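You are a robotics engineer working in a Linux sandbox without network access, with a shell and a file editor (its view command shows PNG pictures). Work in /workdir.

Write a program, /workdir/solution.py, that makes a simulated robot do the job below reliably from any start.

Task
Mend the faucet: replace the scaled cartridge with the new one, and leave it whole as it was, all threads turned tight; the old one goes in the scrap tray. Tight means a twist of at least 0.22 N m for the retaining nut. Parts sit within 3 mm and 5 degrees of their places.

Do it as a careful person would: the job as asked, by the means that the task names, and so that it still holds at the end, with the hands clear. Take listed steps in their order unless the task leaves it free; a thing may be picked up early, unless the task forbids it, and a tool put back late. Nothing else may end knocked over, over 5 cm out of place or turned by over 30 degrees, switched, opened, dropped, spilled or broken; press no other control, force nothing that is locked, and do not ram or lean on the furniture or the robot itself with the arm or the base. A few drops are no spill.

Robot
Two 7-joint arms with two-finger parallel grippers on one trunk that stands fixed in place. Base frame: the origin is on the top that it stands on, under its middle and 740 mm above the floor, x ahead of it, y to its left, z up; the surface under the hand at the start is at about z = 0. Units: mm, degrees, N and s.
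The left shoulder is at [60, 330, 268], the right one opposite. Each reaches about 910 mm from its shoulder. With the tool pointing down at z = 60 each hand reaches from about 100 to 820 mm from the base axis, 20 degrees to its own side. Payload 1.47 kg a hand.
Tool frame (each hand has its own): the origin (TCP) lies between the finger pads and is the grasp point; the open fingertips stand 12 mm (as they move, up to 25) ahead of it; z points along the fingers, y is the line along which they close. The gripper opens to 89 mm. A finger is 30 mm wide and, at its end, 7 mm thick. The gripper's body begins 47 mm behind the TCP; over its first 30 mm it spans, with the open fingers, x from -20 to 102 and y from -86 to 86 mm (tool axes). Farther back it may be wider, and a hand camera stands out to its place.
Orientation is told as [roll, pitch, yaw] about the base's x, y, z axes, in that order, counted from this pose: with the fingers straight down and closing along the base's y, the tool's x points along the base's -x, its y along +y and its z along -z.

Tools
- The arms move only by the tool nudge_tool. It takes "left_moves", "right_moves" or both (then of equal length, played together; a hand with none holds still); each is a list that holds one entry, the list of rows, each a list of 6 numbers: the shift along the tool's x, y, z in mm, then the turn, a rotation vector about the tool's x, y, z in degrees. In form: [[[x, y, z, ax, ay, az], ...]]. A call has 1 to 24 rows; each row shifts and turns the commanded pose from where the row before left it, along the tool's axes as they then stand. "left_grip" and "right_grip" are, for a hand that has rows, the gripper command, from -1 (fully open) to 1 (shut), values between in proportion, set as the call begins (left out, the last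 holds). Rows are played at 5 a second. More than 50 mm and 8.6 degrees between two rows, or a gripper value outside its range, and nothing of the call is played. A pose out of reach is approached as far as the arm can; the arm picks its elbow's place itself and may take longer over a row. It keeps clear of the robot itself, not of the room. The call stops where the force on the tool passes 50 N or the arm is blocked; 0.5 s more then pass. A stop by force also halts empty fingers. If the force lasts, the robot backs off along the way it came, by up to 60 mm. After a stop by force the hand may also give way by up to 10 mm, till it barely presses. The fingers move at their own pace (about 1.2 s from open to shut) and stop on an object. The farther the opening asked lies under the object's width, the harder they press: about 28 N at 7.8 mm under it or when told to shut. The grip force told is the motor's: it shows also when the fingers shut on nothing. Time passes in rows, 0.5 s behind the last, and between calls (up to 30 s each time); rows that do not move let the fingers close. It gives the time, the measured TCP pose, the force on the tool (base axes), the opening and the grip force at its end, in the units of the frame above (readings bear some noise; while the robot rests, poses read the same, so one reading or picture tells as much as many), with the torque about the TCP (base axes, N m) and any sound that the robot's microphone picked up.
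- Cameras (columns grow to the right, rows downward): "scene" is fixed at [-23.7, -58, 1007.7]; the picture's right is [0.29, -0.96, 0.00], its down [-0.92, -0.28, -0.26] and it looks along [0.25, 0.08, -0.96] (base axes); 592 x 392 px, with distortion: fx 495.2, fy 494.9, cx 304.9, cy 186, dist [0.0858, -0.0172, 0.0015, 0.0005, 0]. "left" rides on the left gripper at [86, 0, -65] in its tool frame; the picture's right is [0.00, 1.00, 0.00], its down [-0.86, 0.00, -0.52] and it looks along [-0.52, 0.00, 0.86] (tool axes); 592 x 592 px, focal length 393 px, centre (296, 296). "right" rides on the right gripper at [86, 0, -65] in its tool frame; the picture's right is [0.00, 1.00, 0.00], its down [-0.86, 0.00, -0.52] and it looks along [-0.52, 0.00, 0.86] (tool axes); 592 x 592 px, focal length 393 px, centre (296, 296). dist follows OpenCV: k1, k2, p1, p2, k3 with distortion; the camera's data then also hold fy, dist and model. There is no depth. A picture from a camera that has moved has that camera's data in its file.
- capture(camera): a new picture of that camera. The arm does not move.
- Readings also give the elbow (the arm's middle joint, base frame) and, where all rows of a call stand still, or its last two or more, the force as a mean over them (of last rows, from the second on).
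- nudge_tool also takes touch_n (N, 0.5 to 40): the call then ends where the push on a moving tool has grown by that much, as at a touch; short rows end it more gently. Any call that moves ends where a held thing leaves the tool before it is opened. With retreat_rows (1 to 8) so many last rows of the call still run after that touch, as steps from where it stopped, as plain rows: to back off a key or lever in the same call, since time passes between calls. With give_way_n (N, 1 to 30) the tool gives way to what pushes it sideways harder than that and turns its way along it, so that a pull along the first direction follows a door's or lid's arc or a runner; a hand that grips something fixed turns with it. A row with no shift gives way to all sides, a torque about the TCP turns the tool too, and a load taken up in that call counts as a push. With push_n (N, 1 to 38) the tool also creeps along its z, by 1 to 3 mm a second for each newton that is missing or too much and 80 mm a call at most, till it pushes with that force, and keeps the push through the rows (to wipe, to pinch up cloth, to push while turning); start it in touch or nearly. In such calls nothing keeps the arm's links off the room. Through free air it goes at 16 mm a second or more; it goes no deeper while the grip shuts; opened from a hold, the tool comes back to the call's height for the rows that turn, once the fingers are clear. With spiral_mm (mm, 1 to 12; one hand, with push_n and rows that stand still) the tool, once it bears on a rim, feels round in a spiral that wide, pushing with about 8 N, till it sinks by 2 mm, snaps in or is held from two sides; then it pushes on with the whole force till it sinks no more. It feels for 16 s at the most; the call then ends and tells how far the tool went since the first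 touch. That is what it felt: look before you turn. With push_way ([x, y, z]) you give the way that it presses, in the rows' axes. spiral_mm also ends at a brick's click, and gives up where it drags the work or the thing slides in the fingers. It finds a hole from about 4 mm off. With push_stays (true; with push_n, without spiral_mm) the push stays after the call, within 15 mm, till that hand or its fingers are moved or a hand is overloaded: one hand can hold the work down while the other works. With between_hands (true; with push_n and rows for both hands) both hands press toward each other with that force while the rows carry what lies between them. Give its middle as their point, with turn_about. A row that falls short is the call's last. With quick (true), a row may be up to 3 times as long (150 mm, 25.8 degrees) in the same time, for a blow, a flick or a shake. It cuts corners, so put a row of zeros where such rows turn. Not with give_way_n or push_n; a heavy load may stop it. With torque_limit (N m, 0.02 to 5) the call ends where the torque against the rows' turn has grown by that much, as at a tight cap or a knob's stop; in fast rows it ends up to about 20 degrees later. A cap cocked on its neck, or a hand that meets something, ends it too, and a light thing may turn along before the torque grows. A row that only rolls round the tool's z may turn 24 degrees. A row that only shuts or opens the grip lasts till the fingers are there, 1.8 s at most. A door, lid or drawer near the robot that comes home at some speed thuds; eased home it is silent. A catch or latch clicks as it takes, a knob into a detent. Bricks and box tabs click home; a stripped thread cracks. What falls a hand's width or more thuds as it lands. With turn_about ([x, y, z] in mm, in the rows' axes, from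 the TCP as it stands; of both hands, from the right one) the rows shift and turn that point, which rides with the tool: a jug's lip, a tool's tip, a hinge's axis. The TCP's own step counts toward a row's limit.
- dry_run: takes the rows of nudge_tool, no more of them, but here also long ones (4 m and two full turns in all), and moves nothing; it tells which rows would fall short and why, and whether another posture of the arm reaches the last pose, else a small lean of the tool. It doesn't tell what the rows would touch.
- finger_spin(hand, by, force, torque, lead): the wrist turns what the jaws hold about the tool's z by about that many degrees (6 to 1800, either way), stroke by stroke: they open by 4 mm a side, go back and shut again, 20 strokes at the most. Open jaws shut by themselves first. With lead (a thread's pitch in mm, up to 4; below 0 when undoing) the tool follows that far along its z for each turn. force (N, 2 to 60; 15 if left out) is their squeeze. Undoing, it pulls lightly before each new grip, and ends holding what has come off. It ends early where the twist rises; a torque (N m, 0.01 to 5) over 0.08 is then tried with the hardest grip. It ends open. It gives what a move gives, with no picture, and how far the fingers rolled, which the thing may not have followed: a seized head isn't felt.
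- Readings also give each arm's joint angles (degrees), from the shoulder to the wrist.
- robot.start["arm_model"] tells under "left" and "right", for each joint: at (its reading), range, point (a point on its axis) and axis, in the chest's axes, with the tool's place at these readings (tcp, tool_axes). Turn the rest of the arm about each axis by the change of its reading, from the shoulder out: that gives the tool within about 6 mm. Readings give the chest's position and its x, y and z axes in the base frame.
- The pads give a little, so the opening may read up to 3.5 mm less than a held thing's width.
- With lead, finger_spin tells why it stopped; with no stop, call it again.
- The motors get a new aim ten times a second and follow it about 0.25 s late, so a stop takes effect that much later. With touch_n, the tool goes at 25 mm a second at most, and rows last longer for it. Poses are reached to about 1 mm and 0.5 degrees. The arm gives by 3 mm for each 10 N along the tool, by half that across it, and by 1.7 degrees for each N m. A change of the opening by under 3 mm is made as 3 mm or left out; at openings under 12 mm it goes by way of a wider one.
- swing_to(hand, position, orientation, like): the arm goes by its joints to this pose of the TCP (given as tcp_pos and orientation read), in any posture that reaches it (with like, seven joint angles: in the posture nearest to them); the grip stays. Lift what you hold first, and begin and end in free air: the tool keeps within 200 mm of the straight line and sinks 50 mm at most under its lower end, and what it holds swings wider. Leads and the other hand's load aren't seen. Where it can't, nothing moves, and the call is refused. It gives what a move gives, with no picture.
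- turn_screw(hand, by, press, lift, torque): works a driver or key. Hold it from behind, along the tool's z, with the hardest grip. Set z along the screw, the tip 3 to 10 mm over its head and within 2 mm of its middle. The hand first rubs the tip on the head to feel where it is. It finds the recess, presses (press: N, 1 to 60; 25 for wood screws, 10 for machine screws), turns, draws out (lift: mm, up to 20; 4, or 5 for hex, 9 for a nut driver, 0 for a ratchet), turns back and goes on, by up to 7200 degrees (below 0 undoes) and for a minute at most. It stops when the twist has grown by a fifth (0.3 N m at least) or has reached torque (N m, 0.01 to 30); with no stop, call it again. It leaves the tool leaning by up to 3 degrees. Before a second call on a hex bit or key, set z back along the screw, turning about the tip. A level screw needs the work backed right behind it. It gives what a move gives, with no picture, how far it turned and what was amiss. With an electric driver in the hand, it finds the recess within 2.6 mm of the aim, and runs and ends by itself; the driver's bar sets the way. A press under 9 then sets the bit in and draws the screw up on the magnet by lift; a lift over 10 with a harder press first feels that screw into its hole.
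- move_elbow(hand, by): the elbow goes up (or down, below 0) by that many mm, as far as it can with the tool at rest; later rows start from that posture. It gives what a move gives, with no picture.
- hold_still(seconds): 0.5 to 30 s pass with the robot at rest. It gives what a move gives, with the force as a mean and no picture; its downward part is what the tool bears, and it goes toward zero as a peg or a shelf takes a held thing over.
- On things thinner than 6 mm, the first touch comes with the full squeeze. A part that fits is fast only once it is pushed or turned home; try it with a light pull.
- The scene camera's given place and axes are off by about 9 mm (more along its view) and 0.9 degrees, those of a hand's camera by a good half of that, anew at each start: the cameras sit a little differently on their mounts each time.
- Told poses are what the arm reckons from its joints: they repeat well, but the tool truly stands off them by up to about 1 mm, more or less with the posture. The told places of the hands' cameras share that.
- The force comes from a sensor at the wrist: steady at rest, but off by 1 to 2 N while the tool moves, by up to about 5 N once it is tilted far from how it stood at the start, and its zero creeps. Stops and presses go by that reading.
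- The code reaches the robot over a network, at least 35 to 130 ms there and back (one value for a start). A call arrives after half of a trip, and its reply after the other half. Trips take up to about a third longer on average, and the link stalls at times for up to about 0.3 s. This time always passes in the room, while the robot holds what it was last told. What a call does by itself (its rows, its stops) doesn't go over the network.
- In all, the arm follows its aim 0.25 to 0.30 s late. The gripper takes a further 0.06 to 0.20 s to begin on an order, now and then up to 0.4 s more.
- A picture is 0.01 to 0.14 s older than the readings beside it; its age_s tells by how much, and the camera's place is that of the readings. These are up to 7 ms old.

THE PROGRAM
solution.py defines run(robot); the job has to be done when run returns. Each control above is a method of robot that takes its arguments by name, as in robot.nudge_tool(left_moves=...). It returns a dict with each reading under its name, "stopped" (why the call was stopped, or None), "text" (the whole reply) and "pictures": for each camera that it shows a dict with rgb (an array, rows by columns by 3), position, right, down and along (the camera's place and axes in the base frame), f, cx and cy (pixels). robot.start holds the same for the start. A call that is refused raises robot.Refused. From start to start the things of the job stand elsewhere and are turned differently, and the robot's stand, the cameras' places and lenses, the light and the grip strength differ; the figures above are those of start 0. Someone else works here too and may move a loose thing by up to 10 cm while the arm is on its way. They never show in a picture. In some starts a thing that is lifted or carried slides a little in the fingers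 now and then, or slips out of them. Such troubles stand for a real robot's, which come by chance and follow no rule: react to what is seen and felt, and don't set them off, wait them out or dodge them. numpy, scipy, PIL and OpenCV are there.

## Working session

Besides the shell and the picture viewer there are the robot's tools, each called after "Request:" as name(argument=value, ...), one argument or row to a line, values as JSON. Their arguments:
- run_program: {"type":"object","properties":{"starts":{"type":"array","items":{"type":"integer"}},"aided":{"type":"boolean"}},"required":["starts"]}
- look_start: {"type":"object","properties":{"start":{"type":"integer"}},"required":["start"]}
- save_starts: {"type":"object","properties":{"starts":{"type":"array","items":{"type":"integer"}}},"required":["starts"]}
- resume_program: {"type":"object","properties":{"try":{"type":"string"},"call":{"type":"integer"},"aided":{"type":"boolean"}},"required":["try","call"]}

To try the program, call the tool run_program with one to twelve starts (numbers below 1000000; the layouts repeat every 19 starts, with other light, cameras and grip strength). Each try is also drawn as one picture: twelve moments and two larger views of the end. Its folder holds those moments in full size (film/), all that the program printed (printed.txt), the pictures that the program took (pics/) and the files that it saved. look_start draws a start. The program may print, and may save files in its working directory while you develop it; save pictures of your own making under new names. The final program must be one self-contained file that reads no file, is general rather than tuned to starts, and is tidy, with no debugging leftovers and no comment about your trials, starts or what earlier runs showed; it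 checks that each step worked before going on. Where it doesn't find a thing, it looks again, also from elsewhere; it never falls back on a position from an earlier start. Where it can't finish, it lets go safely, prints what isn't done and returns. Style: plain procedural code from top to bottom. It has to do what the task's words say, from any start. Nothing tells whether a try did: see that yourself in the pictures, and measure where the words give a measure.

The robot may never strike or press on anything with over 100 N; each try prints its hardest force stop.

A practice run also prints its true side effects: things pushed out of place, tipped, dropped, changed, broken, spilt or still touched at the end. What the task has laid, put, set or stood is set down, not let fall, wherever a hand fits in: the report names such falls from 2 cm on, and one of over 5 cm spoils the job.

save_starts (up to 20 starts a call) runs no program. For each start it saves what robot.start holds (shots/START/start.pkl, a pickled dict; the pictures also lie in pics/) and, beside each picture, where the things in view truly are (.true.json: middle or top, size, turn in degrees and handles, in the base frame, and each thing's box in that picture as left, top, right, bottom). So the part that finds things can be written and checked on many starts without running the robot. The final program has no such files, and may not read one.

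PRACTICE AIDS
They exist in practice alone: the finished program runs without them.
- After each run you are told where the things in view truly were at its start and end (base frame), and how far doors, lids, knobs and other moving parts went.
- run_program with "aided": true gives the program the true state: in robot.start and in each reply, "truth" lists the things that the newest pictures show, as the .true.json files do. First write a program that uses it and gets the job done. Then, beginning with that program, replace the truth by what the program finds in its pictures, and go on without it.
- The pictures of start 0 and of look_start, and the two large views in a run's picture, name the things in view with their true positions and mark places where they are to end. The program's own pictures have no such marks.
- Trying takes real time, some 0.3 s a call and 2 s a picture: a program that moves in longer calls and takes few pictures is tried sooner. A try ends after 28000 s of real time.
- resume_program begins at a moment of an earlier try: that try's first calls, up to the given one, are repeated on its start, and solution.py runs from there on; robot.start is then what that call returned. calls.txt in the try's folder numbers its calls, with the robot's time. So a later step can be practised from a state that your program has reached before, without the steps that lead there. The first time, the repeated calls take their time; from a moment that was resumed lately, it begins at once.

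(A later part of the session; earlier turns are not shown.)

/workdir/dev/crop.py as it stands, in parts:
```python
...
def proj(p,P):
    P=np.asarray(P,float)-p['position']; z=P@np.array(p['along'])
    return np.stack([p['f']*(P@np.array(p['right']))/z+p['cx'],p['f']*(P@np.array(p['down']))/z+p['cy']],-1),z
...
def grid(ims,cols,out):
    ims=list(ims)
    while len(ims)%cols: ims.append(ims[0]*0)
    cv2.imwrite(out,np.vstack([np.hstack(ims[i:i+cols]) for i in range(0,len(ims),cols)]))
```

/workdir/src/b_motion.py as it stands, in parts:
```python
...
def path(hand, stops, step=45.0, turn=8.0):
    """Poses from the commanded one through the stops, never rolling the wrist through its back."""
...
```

```bash
cd /workdir; cat src/d_room.py; cat dev/truthsee.py; cat dev/dbg.py
```

```text
# ---------------------------------------------------------------- keeping clear of things
# A block is an upright prism: (middle, yaw, half length, half width, rounding, bottom, top).

def obstacles(without=()):
    origin = np.zeros(2)
    blocks = [(origin, 0, 0, 0, 52, 0, 62), (origin, 0, 0, 0, 30, 0, 700),
              (np.array([-14.0, 0.0]), 0, 88, 19, 8, 88, 106)]
    for hand in HANDS:
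        blocks += [(shoulder[hand], 0, 0, 0, 65, 0, 30), (shoulder[hand], 0, 0, 0, 55, 0, 330)]
    place, yaw = room['faucet']
    if 'faucet' not in without:
        blocks += [(place, yaw - 20, 83, 56, 0, 0, PLATE_TOP), (place, 0, 0, 0, 25, 0, BODY_TOP),
                   (place + 70 * unit(yaw), yaw, 55, 0, 11, 0, 100)]
    if 'tray' not in without:
        blocks.append((*room['tray'], 65, 50, 0, 0, TRAY_RIM))
    place, back = room['leaflet']
    for share in np.arange(8) / 8:
        front = 125 * share
        blocks.append((place + (front + 195) / 2 * unit(back), back, (195 - front) / 2, 212, 0, 0,
                       265 * share + 33))
    in_hand = [part['name'] for part, _ in held.values()]
    for name, part in parts.items():
        if name not in in_hand and name not in without and not (part['fitted'] and 'faucet' in without):
            for length, radius, bottom, top in PARTS[part['kind']]['shape']:
                blocks.append((part['place'] + length / 2 * unit(part['yaw']), part['yaw'], length / 2, 0, radius,
                               part['foot'] + bottom, part['foot'] + top))
    return blocks


def fingertips(opening):
    """How far the fingertips stand ahead of the TCP."""
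    return np.sqrt(55 ** 2 - (opening / 2 - 8.9) ** 2) - 30


def hand_balls(opening):
    """The hand as balls (x, y, z, radius) in tool axes."""
    tip, half = fingertips(opening), opening / 2
    balls = [(88, 0, -72, 28), (50, 0, -85, 25), (0, 0, -120, 48), (0, 0, -180, 55), (0, 0, -240, 60)]
    for side in (-1, 1):
        balls += [(x, side * (half + 4), tip - 5, 5) for x in (-10, 0, 10)]
        balls += [(x, side * (half + 6), tip - back, 7) for x in (-8, 8) for back in (17, 30)]
        balls += [(0, side * (half + 12), tip - 45, 17), (0, side * (half + 22), tip - 64, 22),
                  (0, side * 25, -78, 31)]
    return np.array(balls, float)


def grip_stop(grip, place, yaw, foot):
    """The hand's stop at which it has that grip on a part that stands there."""
    heading = yaw + grip['turn']
    along = tool_axes(heading, grip['tilt'])[:, 2]
    return np.r_[place, foot + grip['hold'] - 16] - 16 * along, heading, grip['tilt']


def backed_off(stop, by):
    place, heading, tilt = stop
    return place - by * tool_axes(heading, tilt)[:, 2], heading, tilt


def load_balls(part, grip):
    """A gripped part's hull as small balls in tool axes."""
    points = [(*(radius * unit(angle) + [along, 0]), height)
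              for length, radius, bottom, top in PARTS[part['kind']]['shape']
              for along in np.linspace(0, length, 1 + (length + 19) // 20)
              for angle in range(0, 360, 60) for height in (bottom, top)]
    place, heading, tilt = grip_stop(grip, np.zeros(2), 0, 0)
    return np.c_[(np.array(points) - place) @ tool_axes(heading, tilt), np.full(len(points), 2.0)]


def clearance(balls, places, axes, blocks):
    """The least gap between the balls and the blocks, for each place of the TCP."""
    points = np.asarray(places)[..., None, :] + balls[:, :3] @ axes.T
    least = np.full(points.shape[:-1], np.inf)
    for middle, yaw, half_length, half_width, rounding, bottom, top in blocks:
        out = np.abs(turned(points[..., :2] - middle, -yaw)) - (half_length, half_width)
        flat = np.linalg.norm(np.maximum(out, 0), axis=-1) + np.minimum(out.max(-1), 0) - rounding
        tall = np.maximum(bottom - points[..., 2], points[..., 2] - top)
        gap = np.hypot(np.maximum(flat, 0), np.maximum(tall, 0)) + np.minimum(np.maximum(flat, tall), 0)
        least = np.minimum(least, gap)
    return (least - balls[:, 3]).min(-1)


def travel(hand, stop, opening=None):
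    """Goes to the stop, as low as the things on the way allow."""
    balls = hand_balls(max(reading[hand + '_grip_width'], opening or 0))
    step = 45.0
    if hand in held:
        balls, step = np.r_[balls, load_balls(*held[hand])], 25.0
    blocks = obstacles()
    line = [aim[hand]] + path(hand, [stop], step=step - 5, turn=7.5)
    lifts = np.arange(0, 320, 8.0)
    need = []
    for place, axes in line:
        gaps = clearance(balls, place + lifts[:, None] * UP, axes, blocks)
        tight = np.flatnonzero(gaps < min(14, gaps[-1] - 1))
        need.append(place[2] + lifts[tight[-1] + 1] if len(tight) else 0)
    need = np.max([need, need[1:] + [0], [0] + need[:-1]], axis=0)
    heights = np.minimum(np.maximum.accumulate(need), np.maximum.accumulate(need[::-1])[::-1])
    stops = [stop_of((np.r_[place[:2], max(place[2], height)], axes)) for (place, axes), height in zip(line, heights)]
    go(hand, stops + [stop], step, opening=opening)


def lookout(hand):
    return np.array([260.0, 110.0 * SIDE[hand], 450.0])


def retire(hand):
    """Lifts the hand out of the other one's way, with the elbow upright."""
    place, heading, _ = stop_of(aim[hand])
    rest = np.r_[shoulder[hand] + 260 * unit(rest_side[hand]), 600]
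    if np.linalg.norm(place - rest) < 10:
        return
    roll = np.clip(wrist_roll(hand, place, heading), -60, 60)
    if place[2] < 400 and room:
        travel(hand, (lookout(hand), outward(hand, lookout(hand)) + roll, 0))
    go(hand, [shifted(hand, max(0, 400 - aim[hand][0][2]) * UP), (rest, rest_side[hand] + roll, 0)])
    posture = [-SIDE[hand] * rest_side[hand], -15, 0, 65, 0, 130, SIDE[hand] * roll]
    reading.update(robot.swing_to(hand=hand, position=rest.tolist(), like=[float(angle) for angle in posture],
                                  orientation=[0, 0, float(wrap(rest_side[hand] + roll + 180))]))
    aim[hand] = measured(hand)


def other(hand):
    return HANDS[1 - HANDS.index(hand)]


def bare(places):
    """How far the bare table reaches round each place."""
    cells = np.rint((np.asarray(places) - MAP_CORNER) / MAP_CELL).astype(int)
    cells = np.clip(cells, 0, np.array(room['bare'].shape[::-1]) - 1)
    return room['bare'][cells[..., 1], cells[..., 0]]


def free_spot(hand, part, grip, worker):
    """A place and yaw on the table where this hand can stand the part and the worker can take it again."""
    offsets = np.arange(-300, 301, 15.0)
    faucet = room['faucet'][0]
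    places = faucet + np.stack(np.meshgrid(offsets, offsets), -1).reshape(-1, 2)
    usable = bare(places) > 45
    for each in (hand, worker):
        usable &= (distance(places, shoulder[each]) > 260) & (distance(places, shoulder[each]) < 600)
    places = places[usable]
    blocks = obstacles(without=[part['name']])
    balls = np.r_[hand_balls(grip['opening']), load_balls(part, grip)]
    if not grip['fits']:
        balls = np.r_[balls, [(0, 0, -20, 60)]]
    choices = []
    for heading in range(0, 360, 20):
        offset, _, tilt = grip_stop(grip, np.zeros(2), heading - grip['turn'], 0)
        tcps = np.c_[places, np.zeros(len(places))] + offset
        gaps = np.min([clearance(balls, tcps + lift * UP, tool_axes(heading, tilt), blocks) for lift in (0, 50)], 0)
        rolls = np.abs(wrist_roll(hand, places, heading))
        merit = (np.minimum(gaps, 35) - 0.06 * distance(places, faucet) - 0.04 * distance(places, aim[hand][0])
                 - 0.04 * rolls - 0.03 * abs(wrap(heading - stop_of(aim[hand])[1])))
        choices += [(merit[i], places[i], heading - grip['turn']) for i in np.flatnonzero((gaps > 12) & (rolls < 100))]
    for _, place, yaw in sorted(choices, key=lambda choice: -choice[0])[:60:3]:
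        stop = grip_stop(grip, place, yaw, 0)
        if in_reach(hand, [backed_off(stop, 110), stop]):
            return place, yaw
    raise Trouble(f'there is no free spot for the {part["name"]}')


LOOK_FROM = 50.0
MAP_CORNER, MAP_CELL = np.array([-150.0, -650.0]), 5.0
TN = {'lever': 'faucet lever', 'dome': 'dome cover', 'nut': 'retaining nut', 'old cartridge': 'scaled cartridge', 'new cartridge': 'cartridge'}
LEAF = {(229, 243): ([531.0, 85.0], -87.0), (18, 143): ([501.0, 62.0], -100.0), (202, 329): ([499.0, 65.0], -144.0), (83, -133): ([605.0, -35.0], -41.0), (147, 125): ([472.0, -172.0], -86.0), (213, 253): ([505.0, 179.0], -101.0), (121, -156): ([492.0, 16.0], -57.0), (96, -53): ([443.0, -47.0], -61.0), (42, 103): ([363.0, 20.0], -42.0), (160, -72): ([540.0, -91.0], -48.0), (235, -342): ([454.0, -28.0], -37.0), (79, 70): ([367.0, 31.0], -44.0), (234, 259): ([552.0, 48.0], -86.0), (186, 151): ([544.0, -121.0], -75.0), (134, -95): ([423.0, -35.0], -38.0), (95, 72): ([379.0, 9.0], -45.0), (256, 271): ([577.0, 42.0], -78.0), (162, -2): ([471.0, -52.0], -37.0), (85, 23): ([537.0, -70.0], -99.0)}
def tpose(name, o):
    c = np.array(o['centre'][:2], float); yaw = o['yaw']
    if name == 'lever': c = c - 33.5 * unit(yaw)
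    if 'cartridge' in name: c = c + 1.0 * unit(yaw); yaw += 180
    return c, yaw, o['foot_top_z'][0]
def tsee(hand, tag):
    return {o['name']: o for o in snap(hand, tag)['truth']}
def survey():
    T = {}
    retire('right')
    for hand, side in (('left', 1), ('right', -1)):
        place = np.array([260, side * 110, 450.0])
        first = np.sign(wrist_roll(hand, *stop_of(aim[hand])[:2])) or 1
        go(hand, [shifted(hand, max(0, 400 - aim[hand][0][2]) * UP)])
        for roll in (90 * first, 0, -90 * first):
            go(hand, [(place, outward(hand, place) + roll, 31)])
            T.update(tsee(hand, 'survey'))
        retire(hand)
    F = np.array(T['dome cover']['centre'][:2], float); yaw = T['dome cover']['yaw']
    room['faucet'] = F, yaw
    room['tray'] = np.array(T['faucet scrap']['top'][:2], float), T['faucet scrap']['yaw']
    lf = LEAF[min(LEAF, key=lambda k: distance(k, T['cartridge']['centre']))]; T['leaflet'] = dict(centre=lf[0], yaw=lf[1])
    back = T['leaflet']['yaw'] + 90
    room['leaflet'] = np.array(T['leaflet']['centre'][:2]) - 96.5 * unit(back), back
    X, Y = np.meshgrid(np.arange(170) * 5.0 - 150, np.arange(260) * 5.0 - 650)
    room['bare'] = (100.0 * (X > 60)).astype(np.float32)
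    for name in ('lever', 'dome', 'nut', 'old cartridge'):
        kind = name.split()[-1]
        parts[name] = dict(name=name, kind=kind, place=F, foot=PARTS[kind]['seat'], fitted=True)
        parts[name]['yaw'] = seated_yaw(parts[name])
    c, yaw, foot = tpose('new cartridge', T['cartridge'])
    parts['new cartridge'] = dict(name='new cartridge', kind='cartridge', place=c, yaw=yaw, foot=0, fitted=False)
def centre_on_faucet(hand):
    place = np.r_[room['faucet'][0], 184]
    first = np.sign(wrist_roll(hand, *stop_of(aim[hand])[:2])) or 1
    for roll in (105, 35, -35, -105):
        travel(hand, (place, outward(hand, place) + first * roll, 0))
        tsee(hand, 'hub')
def sight(hand, part):
    T = tsee(hand, part['name'].replace(' ', '') + ('F' if part['fitted'] else 'T'))
    if part['name'] == 'new cartridge' and not part.get('wide'):
        part['wide'] = 1; back = stop_of(aim[hand]); p = np.r_[room['faucet'][0], 330]
        travel(hand, (p, outward(hand, p) + wrist_roll(hand, *back[:2]), 20)); tsee(hand, 'wide'); travel(hand, back)
    o = T.get(TN[part['name']])
    if o is None: return part['fitted']
    c, yaw, foot = tpose(part['name'], o)
    if o['tilt'] > 15: raise Trouble('tipped %s' % o)
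    part['fitted'] = bool(distance(c, room['faucet'][0]) < 8 and foot > 30)
    if part['fitted']: part.update(place=room['faucet'][0], foot=PARTS[part['kind']]['seat'])
    else: part.update(place=c, foot=foot)
    if part['kind'] != 'dome': part['yaw'] += wrap(yaw - part['yaw'], 60 if part['kind'] == 'nut' else 360)
    return True
def search(hand, part):
    place = np.r_[part['place'], 300]
    for roll in (0, 90, -90):
        travel(hand, (place, outward(hand, place) + roll, 0), FULLY_OPEN)
        if sight(hand, part): return
    raise Trouble('not found')
def sight_tray(hand):
    o = tsee(hand, 'tray').get('faucet scrap')
    if o: room['tray'] = np.array(o['top'][:2], float), o['yaw']


import pickle, sys, traceback
_N = [0]
def log(*a):
    with open('log.txt', 'a') as f: print(*a, file=f)
def snap(cam, name=''):
    r = robot.capture(camera=cam)
    pic = r['pictures'][cam]
    _N[0] += 1
    pickle.dump(dict(pic=pic, hand=cam, r={k: v for k, v in reading.items() if k not in ('pictures', 'truth')}, truth=r.get('truth'),
                     parts={k: dict(v) for k, v in parts.items()}, room={k: v for k, v in room.items() if k != 'bare'}, shift=dict(lens_shift)), open(f'p{_N[0]:02d}_{name}.pkl', 'wb'))
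    log('   snap', _N[0], name, [(o['name'], o['centre'][:2], o['foot_top_z'][0], o['yaw'], o['tilt']) for o in r.get('truth') or [] if 'centre' in o and o['name'] not in ('leaflet', 'scrap tray')] if name not in ('survey', 'hub') else '')
    return r
class _Spy:
    def __init__(s, r): s.r = r; s.start = r.start; s.Refused = r.Refused; s.n = 0
    def __getattr__(s, k):
        def f(**kw):
            st = [x.name for x in traceback.extract_stack()[:-1] if x.filename == __file__ and x.name not in ('run', 'play', 'go', '<genexpr>', 'shift_part')]
            try: r = getattr(s.r, k)(**kw)
            except s.r.Refused as e:
                log('REFUSED', k, e); raise
            s.n += 1
            if k == 'capture': return r
            if k == 'dry_run':
                if 'fall short' in r['text']: log(s.n, '   dry', r['text'][:150].replace('\n', ' '))
                return r
            h = kw.get('hand') or ('left' if 'left_moves' in kw else 'right' if 'right_moves' in kw else s.h); s.h = h
            o = {a: b for a, b in kw.items() if 'moves' not in a and a not in ('push_way', 'hand', 'seconds', 'position', 'orientation', 'like')}
            if k == 'hold_still': log(s.n, '     T', r[h + '_ft_torque'][2], r[h + '_grip_width']); return r
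            log(s.n, 't%.0f' % r['time'], '/'.join(st[-3:]), h[0], r[h + '_tcp_pos'], 'o', r[h + '_orientation'], 'F', r[h + '_force'], 'Tz', r[h + '_ft_torque'][2], 'w', r[h + '_grip_width'], 'q', [int(v) for v in r[h + '_joint angles']], {a.replace(h + '_', ''): round(b, 2) for a, b in o.items()} or '')
            for l in r['text'].split('\n'):
                if not l.startswith(('time', 'left_', 'right_', 'chest', 'left joints', 'right joints')): log('   >>', l[:200])
            return r
        return f
_run = run
def run(r):
    _run(_Spy(r))
```

```bash
cd /workdir; cat src/e_job.py; cat dev/ed.py dev/crop.py dev/summ.py; ls dev runs
```

```text
# ---------------------------------------------------------------- taking and setting down

def seated_yaw(part):
    """A cartridge's key points away from the spout, the lever along it."""
    return room['faucet'][1] + (180 if part['kind'] == 'cartridge' else 0)


def fitting_grips(hand, part):
    """The grips with which the part can also be put into the faucet."""
    form = PARTS[part['kind']]
    return [dict(turn=turn, tilt=0, hold=form['hold'], width=form['width'], opening=form['opening'], fits=True)
            for turn in form['turns']
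            if part['kind'] == 'nut' or abs(wrist_roll(hand, room['faucet'][0], seated_yaw(part) + turn)) < 130]


def shifting_grips(part):
    """The grips that serve only to move the part to a better place; a cartridge is taken by its neck."""
    form = PARTS[part['kind']]
    if part['kind'] == 'cartridge':
        return [dict(turn=turn, tilt=tilt, hold=63 + 0.12 * abs(tilt), width=22.0, opening=42, fits=False)
                for turn in range(0, 360, 15) for tilt in (0, -20, 20, -35, 35)]
    return [dict(turn=turn, tilt=0, hold=form['hold'], width=form['width'], opening=form['opening'], fits=False)
            for turn in form['turns']]


def best_grip(hand, part, grips, least_gap):
    """The roomiest of the grips that the arm reaches, or None."""
    blocks = obstacles(without=['faucet' if part['fitted'] else part['name']])
    choices = []
    for grip in grips:
        stop = grip_stop(grip, part['place'], part['yaw'], part['foot'])
        way = [backed_off(stop, by)[0] for by in (0, 25, LOOK_FROM)]
        gap = clearance(hand_balls(grip['opening']), way, tool_axes(*stop[1:]), blocks).min()
        roll = abs(wrist_roll(hand, stop[0], stop[1]))
        swing = abs(wrap(stop[1] - stop_of(aim[hand])[1]))
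        if gap > least_gap and roll < 130:
            choices.append((min(gap, 20) - 0.04 * roll - 0.03 * swing - 0.1 * abs(grip['tilt']), grip, stop))
    for _, grip, stop in sorted(choices, key=lambda choice: -choice[0])[:40]:
        if in_reach(hand, [backed_off(stop, 130), stop]):
            return grip
    return None


def choose_grip(worker, part):
    """The hand that takes the part, and its grip."""
    grip = best_grip(worker, part, fitting_grips(worker, part), 7)
    if grip:
        return worker, grip
    for least_gap in (7, 0):
        for hand in (worker, other(worker)):
            retire(other(hand))
            grip = best_grip(hand, part, shifting_grips(part), least_gap)
            if grip:
                return hand, grip
    raise Trouble(f'no hand can get at the {part["name"]}')


def hover_over(worker, part):
    """Brings a hand before the part and sees it from there; gives that hand and its grip."""
    for _ in range(8):
        hand, grip = choose_grip(worker, part)
        retire(other(hand))
        expected = grip_stop(grip, part['place'], part['yaw'], part['foot'])
        travel(hand, backed_off(expected, LOOK_FROM), grip['opening'])
        if not sight(hand, part):
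            search(hand, part)
            continue
        found = grip_stop(grip, part['place'], part['yaw'], part['foot'])
        if np.linalg.norm(found[0] - expected[0]) < 8 and abs(wrap(found[1] - expected[1])) < 12:
            return hand, grip
    raise Trouble(f'the {part["name"]} can not be pinned down')


def grasp(hand, part, grip):
    """Shuts the fingers on the part below them. False, with the hand back up, where that fails."""
    stop = grip_stop(grip, part['place'], part['yaw'], part['foot'])
    settle(hand, backed_off(stop, LOOK_FROM - 12))
    if ease_to(hand, stop):
        set_jaws(hand, 0)
        if holds(hand, grip):
            held[hand] = part, grip
            return True
        set_jaws(hand, grip['opening'])
    go(hand, [backed_off(stop, LOOK_FROM)])
    return False


def lift(hand):
    part, grip = held[hand]
    if part['fitted']:
        if part['kind'] == 'nut':
            unscrew(hand)
        under = [each['foot'] + PARTS[each['kind']]['height'] for each in parts.values()
                 if each['fitted'] and each is not part]
        rise = max(under + [BODY_TOP]) + 16 - part['foot']
        go(hand, [shifted(hand, 8 * UP)], step=3)
        go(hand, [shifted(hand, (rise - 8) * UP)], step=10)
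        part['fitted'] = False
    elif grip['tilt']:
        go(hand, [shifted(hand, 5 * UP)], step=5)
        go(hand, [shifted(hand, np.r_[-45 * np.sign(grip['tilt']) * unit(stop_of(aim[hand])[1]), 0])], step=10)
        go(hand, [shifted(hand, 15 * UP)], step=10)
    else:
        go(hand, [shifted(hand, 20 * UP)], step=10)


def release(hand):
    _, grip = held.pop(hand)
    set_jaws(hand, grip['opening'])
    go(hand, [backed_off(stop_of(aim[hand]), LOOK_FROM)], step=20)


def stand(hand, place, yaw, foot):
    """Lowers the held part till the table or the tray bears it. False, with it back up, where it meets something else."""
    part, grip = held[hand]
    stop = grip_stop(grip, place, yaw, foot)
    travel(hand, (stop[0] + 22 * UP, *stop[1:]))
    if bear_down(hand, 4) > stop[0][2] + 16:
        go(hand, [shifted(hand, 25 * UP)], step=10)
        return False
    part.update(place=place, yaw=yaw, foot=foot)
    release(hand)
    return True


def set_aside(hand, worker):
    part, grip = held[hand]
    for _ in range(3):
        place, yaw = free_spot(hand, part, grip, worker)
        if stand(hand, place, yaw, 0):
            return True
        cv2.circle(room['bare'], np.rint((place - MAP_CORNER) / MAP_CELL).astype(int), int(70 / MAP_CELL), 0, -1)
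    raise Trouble(f'the {part["name"]} can not be set down')


def into_tray(hand, worker):
    part, grip = held[hand]
    for _ in range(4):
        middle, yaw = room['tray']
        blocks = obstacles(without=['tray'])
        choices = []
        for along in (-25, 0, 25):
            place = middle + along * unit(yaw)
            for heading in range(0, 360, 20):
                stop = grip_stop(grip, place, heading - grip['turn'], TRAY_FLOOR)
                gap = clearance(hand_balls(grip['opening']), stop[0], tool_axes(*stop[1:]), blocks)
                merit = (min(gap, 25) + 0.2 * min(distance(place, shoulder[hand]), 230) - 0.1 * abs(along)
                         - 0.04 * abs(wrist_roll(hand, place, heading)))
                choices.append((merit, place, stop))
        place, stop = next(((place, stop) for _, place, stop in sorted(choices, key=lambda choice: -choice[0])[:20]
                            if in_reach(hand, [backed_off(stop, 80), stop])), (None, None))
        if stop is None:
            raise Trouble('the tray is out of reach')
        travel(hand, backed_off(stop, 70))
        sight_tray(hand)
        if distance(room['tray'][0], middle) < 12 and stand(hand, place, stop[1] - grip['turn'], TRAY_FLOOR):
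            return True
    raise Trouble('the old cartridge can not be set into the tray')


# ---------------------------------------------------------------- work at the faucet

def roll_by(hand, angle, rate, rise=0.0, **options):
    """Turns the hand about the faucet's axis, counter-clockwise for angles above 0."""
    place, heading, _ = stop_of(aim[hand])
    shares = np.linspace(0, 1, int(np.ceil(abs(angle) / rate)) + 1)[1:]
    return play(hand, [(place + share * rise * UP, tool_axes(heading + share * angle, 0)) for share in shares], **options)


def regrip_nut(hand, toward, height):
    """Lets the nut go, winds the wrist by whole flats up to that roll and grips again."""
    part, grip = held.pop(hand)
    place, heading, _ = stop_of(aim[hand])
    angle = 60 * np.trunc((toward - wrist_roll(hand, place, heading)) / 60)
    set_jaws(hand, 46)
    roll_by(hand, angle, 20)
    settle(hand, (np.r_[room['faucet'][0], height], heading + angle, 0))
    set_jaws(hand, 0)
    held[hand] = part, grip


def is_fast(hand):
    """Whether the held part resists a light pull."""
    stop = stop_of(aim[hand])
    play(hand, path(hand, [(stop[0] + 4 * UP, *stop[1:])], step=2))
    fast = upward_force(hand) < -2.8
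    play(hand, path(hand, [stop]))
    return fast


def unscrew(hand):
    height = aim[hand][0][2]
    for stroke in range(16):
        regrip_nut(hand, -110, height)
        rise = THREAD_PITCH / 2 if stroke < 6 else 0
        roll_by(hand, 180, 15, rise)
        height += rise
        if stroke >= 5 and not is_fast(hand):
            return
    raise Trouble('the retaining nut does not come off')


def twist(hand, samples):
    """The mean torque against tightening."""
    torques = []
    for _ in range(samples):
        reading.update(robot.hold_still(seconds=0.5))
        torques.append(reading[hand + '_ft_torque'][2])
    return float(np.mean(torques))


def tighten(hand, zero):
    """Turns the seated nut in small steps until the measured twist is enough."""
    for _ in range(16):
        roll_by(hand, -2, 2)
        torque = twist(hand, 3) - zero
        if torque > NUT_TWIST - 0.05:
            torque = twist(hand, 12) - zero
        slipping = reading[hand + '_grip_width'] > PARTS['nut']['width'] + 1
        if torque > NUT_TWIST or slipping and torque > 0.27:
            print(f'The nut is turned with {torque:.2f} N m.')
            roll_by(hand, 2, 2)
            return True
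        if slipping:
            break
    return False


def screw_on(hand, zero):
    """Turns the nut down its thread and tight. False where it does not take the thread."""
    lowest = PARTS['nut']['seat'] + PARTS['nut']['hold']
    turns = 0.0
    for _ in range(30):
        roll = wrist_roll(hand, *stop_of(aim[hand])[:2])
        if roll < -65:
            if turns > 3.4 and not is_fast(hand):
                break
            regrip_nut(hand, 110, lowest + max(0, 3 - turns) * THREAD_PITCH)
            continue
        stroke = min(roll + 100, 180)
        free = roll_by(hand, -stroke, 12, -2 * THREAD_PITCH * stroke / 360, torque_limit=0.14)
        turns += (roll - wrist_roll(hand, *stop_of(aim[hand])[:2])) / 360
        if not free and (twist(hand, 3) - zero > 0.04 or turns > 2.7) and tighten(hand, zero):
            return True
    return False


def press_top(hand, part, force):
    """Pushes the part home with the fingertips. False where its top then stands too high."""
    form = PARTS[part['kind']]
    opening = 18
    level = form['seat'] + form['height'] + fingertips(opening)
    heading = stop_of(aim[hand])[1]
    set_jaws(hand, opening)
    settle(hand, (np.r_[room['faucet'][0], level + 10], heading, 0))
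    bear_down(hand, 5)
    high = bear_down(hand, force) - level
    go(hand, [(np.r_[room['faucet'][0], level + 30], heading, 0)], step=15)
    return high < 2.0


def into_faucet(hand, worker):
    """Fits the held part. False where it is not home; it then lies on the table or loosely on the faucet."""
    part, grip = held[hand]
    form = PARTS[part['kind']]
    place, yaw = room['faucet'][0], seated_yaw(part)
    if part['kind'] == 'nut':
        yaw = outward(hand, place) + 90 - grip['turn']
    seat = grip_stop(grip, place, yaw, form['seat'])
    top = max([each['foot'] + PARTS[each['kind']]['height'] for each in parts.values() if each['fitted']] + [BODY_TOP])
    above = backed_off(seat, top + 16 - form['seat'])
    travel(hand, above)
    settle(hand, above)
    zero = twist(hand, 3) if part['kind'] == 'nut' else 0
    limit = seat[0][2] + (13 if part['kind'] == 'nut' else 9)
    height = bear_down(hand, 6)
    if height > limit:
        height = bear_down(hand, 9, spiral_mm=4)
    if height > limit or part['kind'] == 'nut' and not screw_on(hand, zero):
        go(hand, [shifted(hand, (above[0][2] - aim[hand][0][2]) * UP)], step=10)
        set_aside(hand, worker)
        return False
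    part.update(place=place, yaw=stop_of(aim[hand])[1] - grip['turn'], foot=form['seat'], fitted=True)
    release(hand)
    return part['kind'] == 'cartridge' or press_top(hand, part, 5 if part['kind'] == 'nut' else 30)


def shift_part(worker, name, deliver):
    """Takes the part and delivers it, beginning anew where it slips or does not go home."""
    part = parts[name]
    for _ in range(10):
        hand, grip = hover_over(worker, part)
        try:
            if not grasp(hand, part, grip):
                continue
            lift(hand)
            if not grip['fits']:
                set_aside(hand, worker)
            elif deliver(hand, worker):
                return
        except Dropped:
            print(f'The {name} slipped from the fingers; looking for it.')
            held.pop(hand)
            part['place'] = aim[hand][0][:2]
            go(hand, [shifted(hand, 60 * UP)])
            search(hand, part)
    raise Trouble(f'the {name} does not get to its place')


def let_go_safely(hand):
    """Lowers what the hand holds onto whatever is beneath and lifts the hand away."""
    try:
        if hand in held:
            bear_down(hand, 5)
            release(hand)
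    except (Trouble, Dropped, robot.Refused):
        held.pop(hand, None)
    try:
        retire(hand)
    except (Trouble, robot.Refused):
        print(f'The {hand} hand could not be lifted away.')


def run(the_robot):
    global robot
    robot = the_robot
    reading.update(robot.start)
    for hand in HANDS:
        aim[hand] = measured(hand)
        shoulder[hand] = np.array(robot.start['arm_model'][hand]['point'][0][:2])
        rest_side[hand] = outward(hand, aim[hand][0])
        lens_shift[hand] = np.zeros(3)
    steps = [('take the lever off', 'lever', set_aside),
             ('take the dome cover off', 'dome', set_aside),
             ('unscrew the retaining nut', 'nut', set_aside),
             ('put the old cartridge into the tray', 'old cartridge', into_tray),
             ('put the new cartridge in', 'new cartridge', into_faucet),
             ('screw the retaining nut tight', 'nut', into_faucet),
             ('put the dome cover on', 'dome', into_faucet),
             ('put the lever on', 'lever', into_faucet)]
    try:
        survey()
        worker = 'left' if room['faucet'][0][1] > -25 else 'right'
        centre_on_faucet(worker)
        while steps:
            shift_part(worker, *steps[0][1:])
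            print('Done:', steps.pop(0)[0])
    except (Trouble, robot.Refused) as trouble:
        print(f'Giving up: {trouble}. Not done: ' + '; '.join(step[0] for step in steps))
    for hand in HANDS:
        let_go_safely(hand)
def sub(f,a,b,c=1):
    s=open(f).read(); assert a in s,(f,a); open(f,'w').write(s.replace(a,b) if c==0 else s.replace(a,b,c))
def between(f,a,b,new):
    s=open(f).read(); i=s.index(a); j=s.index(b,i+1) if b else len(s); open(f,'w').write(s[:i]+new+s[j:])
A,B,C,D,E=['/workdir/src/'+n for n in ('a_head.py','b_motion.py','c_see.py','d_room.py','e_job.py')]
import pickle, numpy as np, cv2
def proj(p,P):
    P=np.asarray(P,float)-p['position']; z=P@np.array(p['along'])
    return np.stack([p['f']*(P@np.array(p['right']))/z+p['cx'],p['f']*(P@np.array(p['down']))/z+p['cy']],-1),z
def crop(p,P,half=40,size=480):
    (u,v),z=proj(p,P); k=p['f']/z*half
    M=np.array([[2*k/size,0,u-k],[0,2*k/size,v-k]])
    return cv2.warpAffine(p['rgb'][:,:,::-1],M,(size,size),flags=cv2.WARP_INVERSE_MAP|cv2.INTER_CUBIC),M
def grid(ims,cols,out):
    ims=list(ims)
    while len(ims)%cols: ims.append(ims[0]*0)
    cv2.imwrite(out,np.vstack([np.hstack(ims[i:i+cols]) for i in range(0,len(ims),cols)]))
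import sys,glob,re,os
for d in sorted(glob.glob(f'runs/{sys.argv[1]}_start*')):
    L=open(d+'/log.txt').read().split('\n')
    out=[];last=None
    for l in L:
        m=re.match(r'\d+ t\d+ (\S+) [lr] \[(\S+), (\S+), (\S+)\]',l)
        if m:
            if last and 'bear_down' in last[0] and 'bear_down' not in m[1]: out.append(last[0].split('/')[-2][:2]+'%.1f'%last[1])
            last=(m[1],float(m[4]))
        elif 'snap ' in l and 'survey' not in l and 'hub' not in l and 'heard' not in l: out.append(l.split()[2].replace('cartridge','C'))
        elif 'heard' in l: out.append('*'+l.split()[-1])
        elif 'spiral' in l: out.append('SPIRAL')
        elif 'left the tool' in l: out.append('DROP')
        elif 'out of reach' in l: out.append('OOR')
    print(d[-6:],' '.join(out))
dev:
crop.py
dbg.py
e1.py
e10.py
e11.py
e12.py
e13.py
e2.py
e3.py
e4.py
e5.py
e6.py
e7.py
e8.py
e9.py
ed.py
fake.py
layouts.py
lib0.py
m.png
m0.png
m1.png
m2.png
mont.py
summ.py
topview.py
truthsee.py

runs:
002_start0
003_start0
004_start0
005_start0
006_start0
007_start0
008_start0
009_start0
010_start0
011_start0
012_start0
013_start0
014_start0
015_start0
017_start18
018_start10
018_start15
018_start18
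018_start2
019_start1
019_start11
019_start12
019_start13
019_start14
019_start17
019_start21
019_start3
019_start4
019_start5
019_start7
019_start8
021_start114
022_start114
023_start114
024_start115
024_start116
024_start117
024_start118
024_start121
024_start122
024_start124
024_start125
024_start127
024_start128
024_start131
024_start132
```

```bash
cd /workdir; ls runs/024_start115 runs/024_start122 runs/023_start114; ls shots | head -40; cat > dev/v1.py <<'E'
import sys,glob,pickle,cv2,numpy as np
sys.path.insert(0,'dev')
from crop import *
d=sys.argv[1]; pat=sys.argv[2]; size=int(sys.argv[3]); cols=int(sys.argv[4])
ims=[]
for f in sorted(glob.glob(f'{d}/p*_{pat}.pkl')):
    s=pickle.load(open(f,'rb')); im=cv2.resize(s['pic']['rgb'][:,:,::-1],(size,size),interpolation=cv2.INTER_AREA)
    cv2.putText(im,f.split('/')[-1][:-4],(3,14),0,0.5,(0,0,255),1); ims.append(im)
grid(ims,cols,'dev/m.png')
E
python3 dev/v1.py runs/024_start116 survey 592 3; python3 - <<'E'
import pickle
s=pickle.load(open('/workdir/runs/024_start116/p01_survey.pkl','rb'))
print({k:v for k,v in s['pic'].items() if k!='rgb'}); 
for o in s['truth']: print(o)
E
```

```text
runs/023_start114:
calls.txt
film
film.png
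log.txt
p01_survey.pkl
p02_survey.pkl
p03_survey.pkl
p04_survey.pkl
p05_survey.pkl
p06_survey.pkl
p07_hub.pkl
p08_hub.pkl
p09_hub.pkl
p10_hub.pkl
p11_leverF.pkl
p12_domeF.pkl
p13_nutF.pkl
p14_oldcartridgeF.pkl
p15_tray.pkl
p16_newcartridgeT.pkl
p17_nutT.pkl
p18_nutT.pkl
p19_domeT.pkl
p20_leverT.pkl
pics
printed.txt
solution.py

runs/024_start115:
calls.txt
film
film.png
log.txt
p01_survey.pkl
p02_survey.pkl
p03_survey.pkl
p04_survey.pkl
p05_survey.pkl
p06_survey.pkl
p07_hub.pkl
p08_hub.pkl
p09_hub.pkl
p10_hub.pkl
p11_leverF.pkl
p12_domeF.pkl
p13_nutF.pkl
p14_oldcartridgeF.pkl
p15_tray.pkl
pics
printed.txt
solution.py

runs/024_start122:
calls.txt
film
film.png
log.txt
p01_survey.pkl
p02_survey.pkl
p03_survey.pkl
p04_survey.pkl
p05_survey.pkl
p06_survey.pkl
p07_hub.pkl
p08_hub.pkl
p09_hub.pkl
p10_hub.pkl
p11_leverF.pkl
p12_domeF.pkl
p13_nutF.pkl
p14_oldcartridgeF.pkl
p15_tray.pkl
p16_newcartridgeT.pkl
p17_wide.pkl
p18_nutT.pkl
p19_nutT.pkl
pics
printed.txt
solution.py
0
1
10
100003
11
12
13
14
15
16
17
18
19
2
21
250007
27
3
333331
38
4
40
46
487001
5
555552
59
6
65
690013
7
777773
8
9
999001
{'position': array([289.4, 135.9, 550. ]), 'right': array([ 0.6692, -0.743 , -0.0014]), 'down': array([-0.743 , -0.6692, -0.0025]), 'along': array([ 8.0e-04,  2.7e-03, -1.0e+00]), 'f': 393.0, 'cx': 296.0, 'cy': 296.0, 'age_s': 0.101}
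{'name': 'cartridge', 'centre': [202.0, 329.0, 37.0], 'size': [38.0, 35.0, 74.0], 'yaw': 22.0, 'tilt': 0, 'foot_top_z': [0.0, 74.0]}
{'name': 'dome cover', 'centre': [285.0, 210.0, 97.0], 'size': [45.0, 45.0, 18.0], 'yaw': -115.0, 'tilt': 0, 'foot_top_z': [88.0, 106.0]}
{'name': 'faucet lever', 'centre': [271.0, 180.0, 119.0], 'size': [109.0, 42.0, 24.0], 'yaw': -115.0, 'tilt': 0, 'foot_top_z': [107.0, 131.0]}
{'name': 'faucet scrap', 'top': [68.0, 135.0, 4.0], 'size': [124.0, 94.0], 'yaw': -158.0}
{'name': 'leaflet', 'centre': [499.0, 65.0, 133.0], 'size': [420.0, 193.0, 265.0], 'yaw': -144.0, 'tilt': 0, 'foot_top_z': [0.0, 265.0]}
```

View /workdir/dev/m.png

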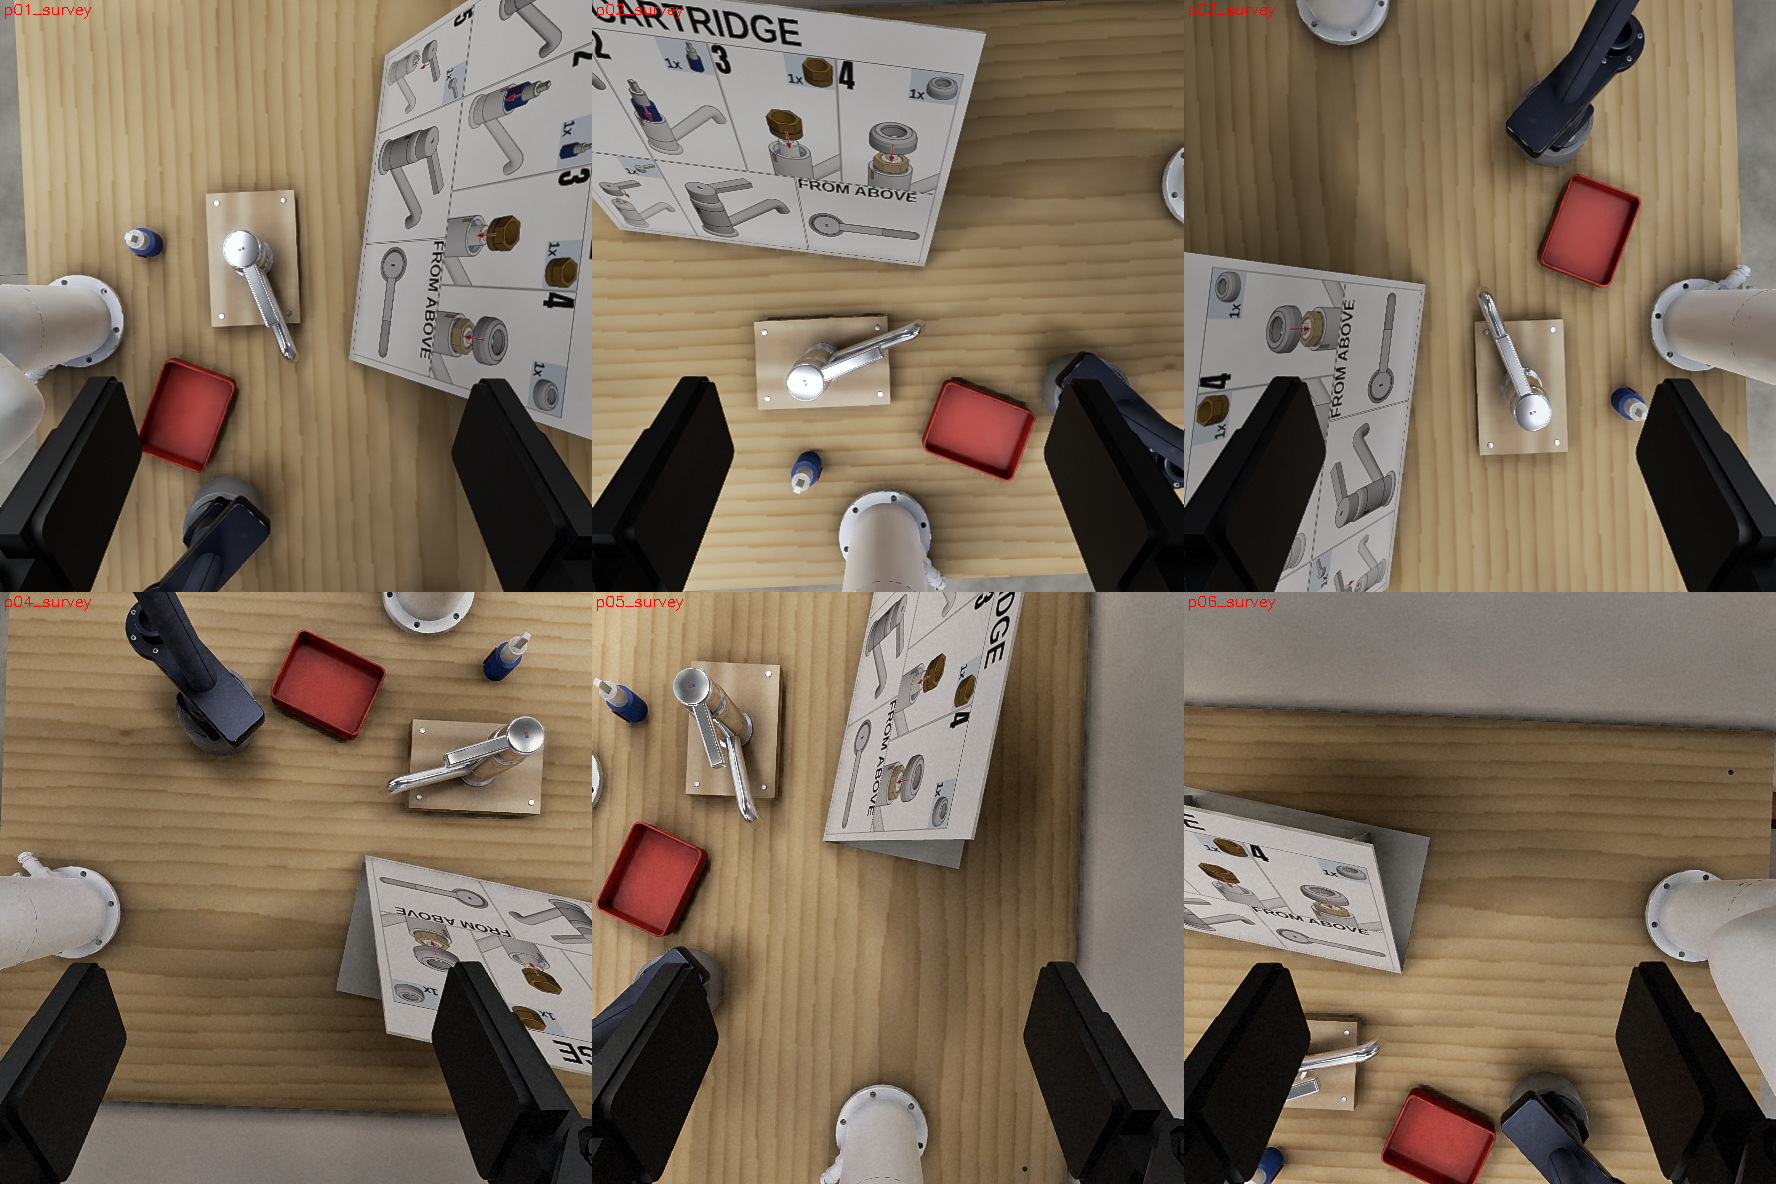

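```bash
cd /workdir; python3 - <<'E'
import sys,glob,pickle,cv2,numpy as np
sys.path.insert(0,'dev')
from crop import *
ims=[]
for f in sorted(glob.glob('runs/024_start116/p*.pkl'))[6:]:
    if 'hub' in f and 'p07' not in f: continue
    s=pickle.load(open(f,'rb')); im=cv2.resize(s['pic']['rgb'][:,:,::-1],(444,444),interpolation=cv2.INTER_AREA)
    cv2.putText(im,f.split('/')[-1][:-4],(3,14),0,0.5,(0,0,255),1); ims.append(im)
grid(ims,4,'dev/m.png')
E
```

```text
(no output)
```

View /workdir/dev/m.png

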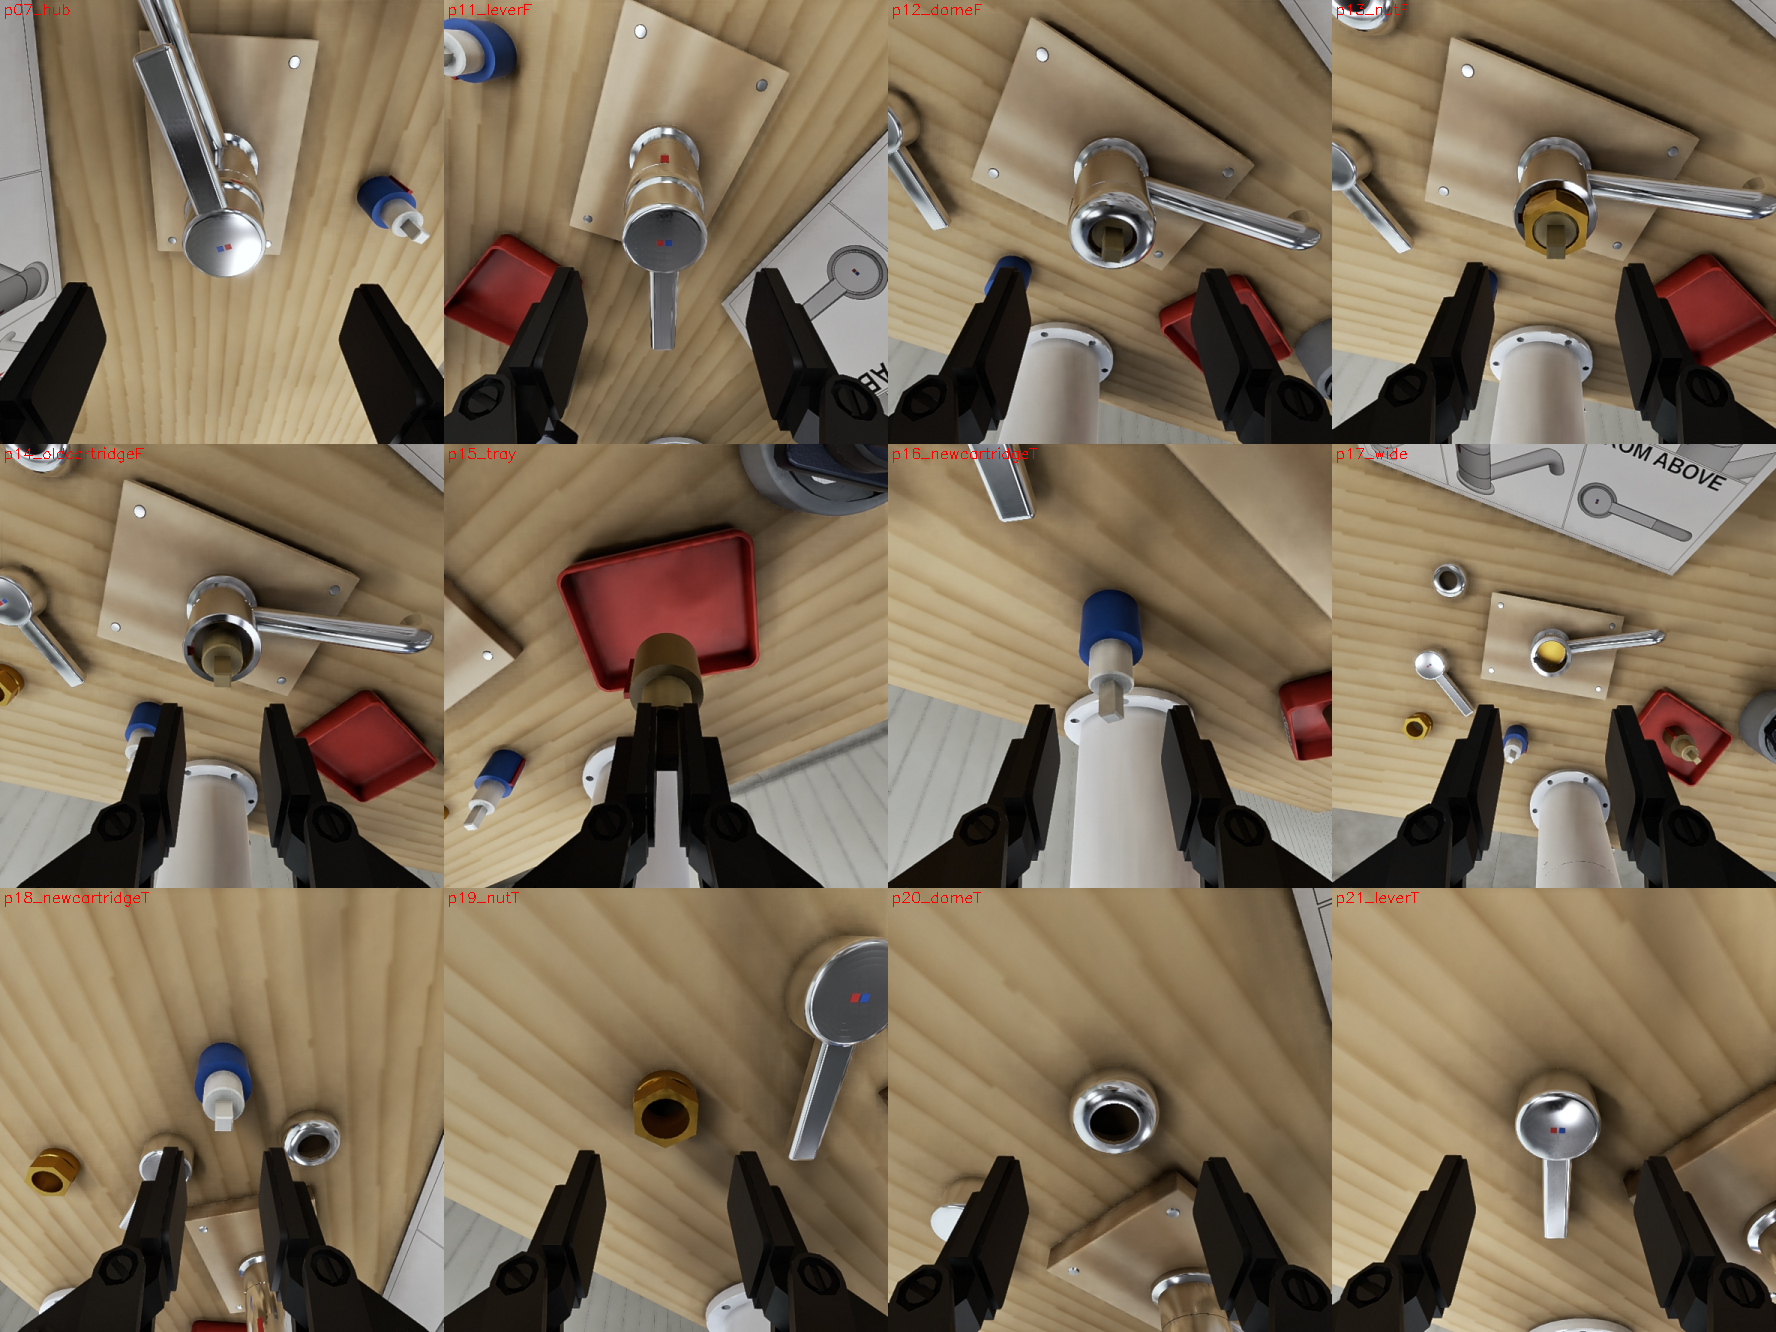

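```bash
cd /workdir; python3 - <<'E'
import sys,glob,pickle,cv2,numpy as np
sys.path.insert(0,'dev')
from crop import *
def unit(a): return np.array([np.cos(np.radians(a)),np.sin(np.radians(a))])
def rect(p,c,yaw,z,x0,x1,y0,y1,k=6):
    X,Y=np.meshgrid(np.arange(x0,x1,1/k),np.arange(y1,y0,-1/k))
    P=np.stack([c[0]+X*unit(yaw)[0]-Y*unit(yaw)[1],c[1]+X*unit(yaw)[1]+Y*unit(yaw)[0],X*0+z],-1)
    uv,_=proj(p,P); im=cv2.remap(p['rgb'][:,:,::-1],uv[...,0].astype('f'),uv[...,1].astype('f'),cv2.INTER_CUBIC)
    for x in range(int(x0//10*10),int(x1)+1,10): cv2.line(im,(int((x-x0)*k),0),(int((x-x0)*k),8),(0,255,0),1)
    for y in range(int(y0//10*10),int(y1)+1,10): cv2.line(im,(0,int((y1-y)*k)),(8,int((y1-y)*k)),(0,255,0),1)
    return im
ims=[]
for d in ('024_start116','024_start117'):
  for f in sorted(glob.glob(f'runs/{d}/p*hub.pkl')):
    s=pickle.load(open(f,'rb')); F,yaw=s['room']['faucet']
    ims.append(rect(s['pic'],F,yaw,131,-35,105,-30,30))
grid(ims,2,'dev/m.png')
E
```

```text
(no output)
```

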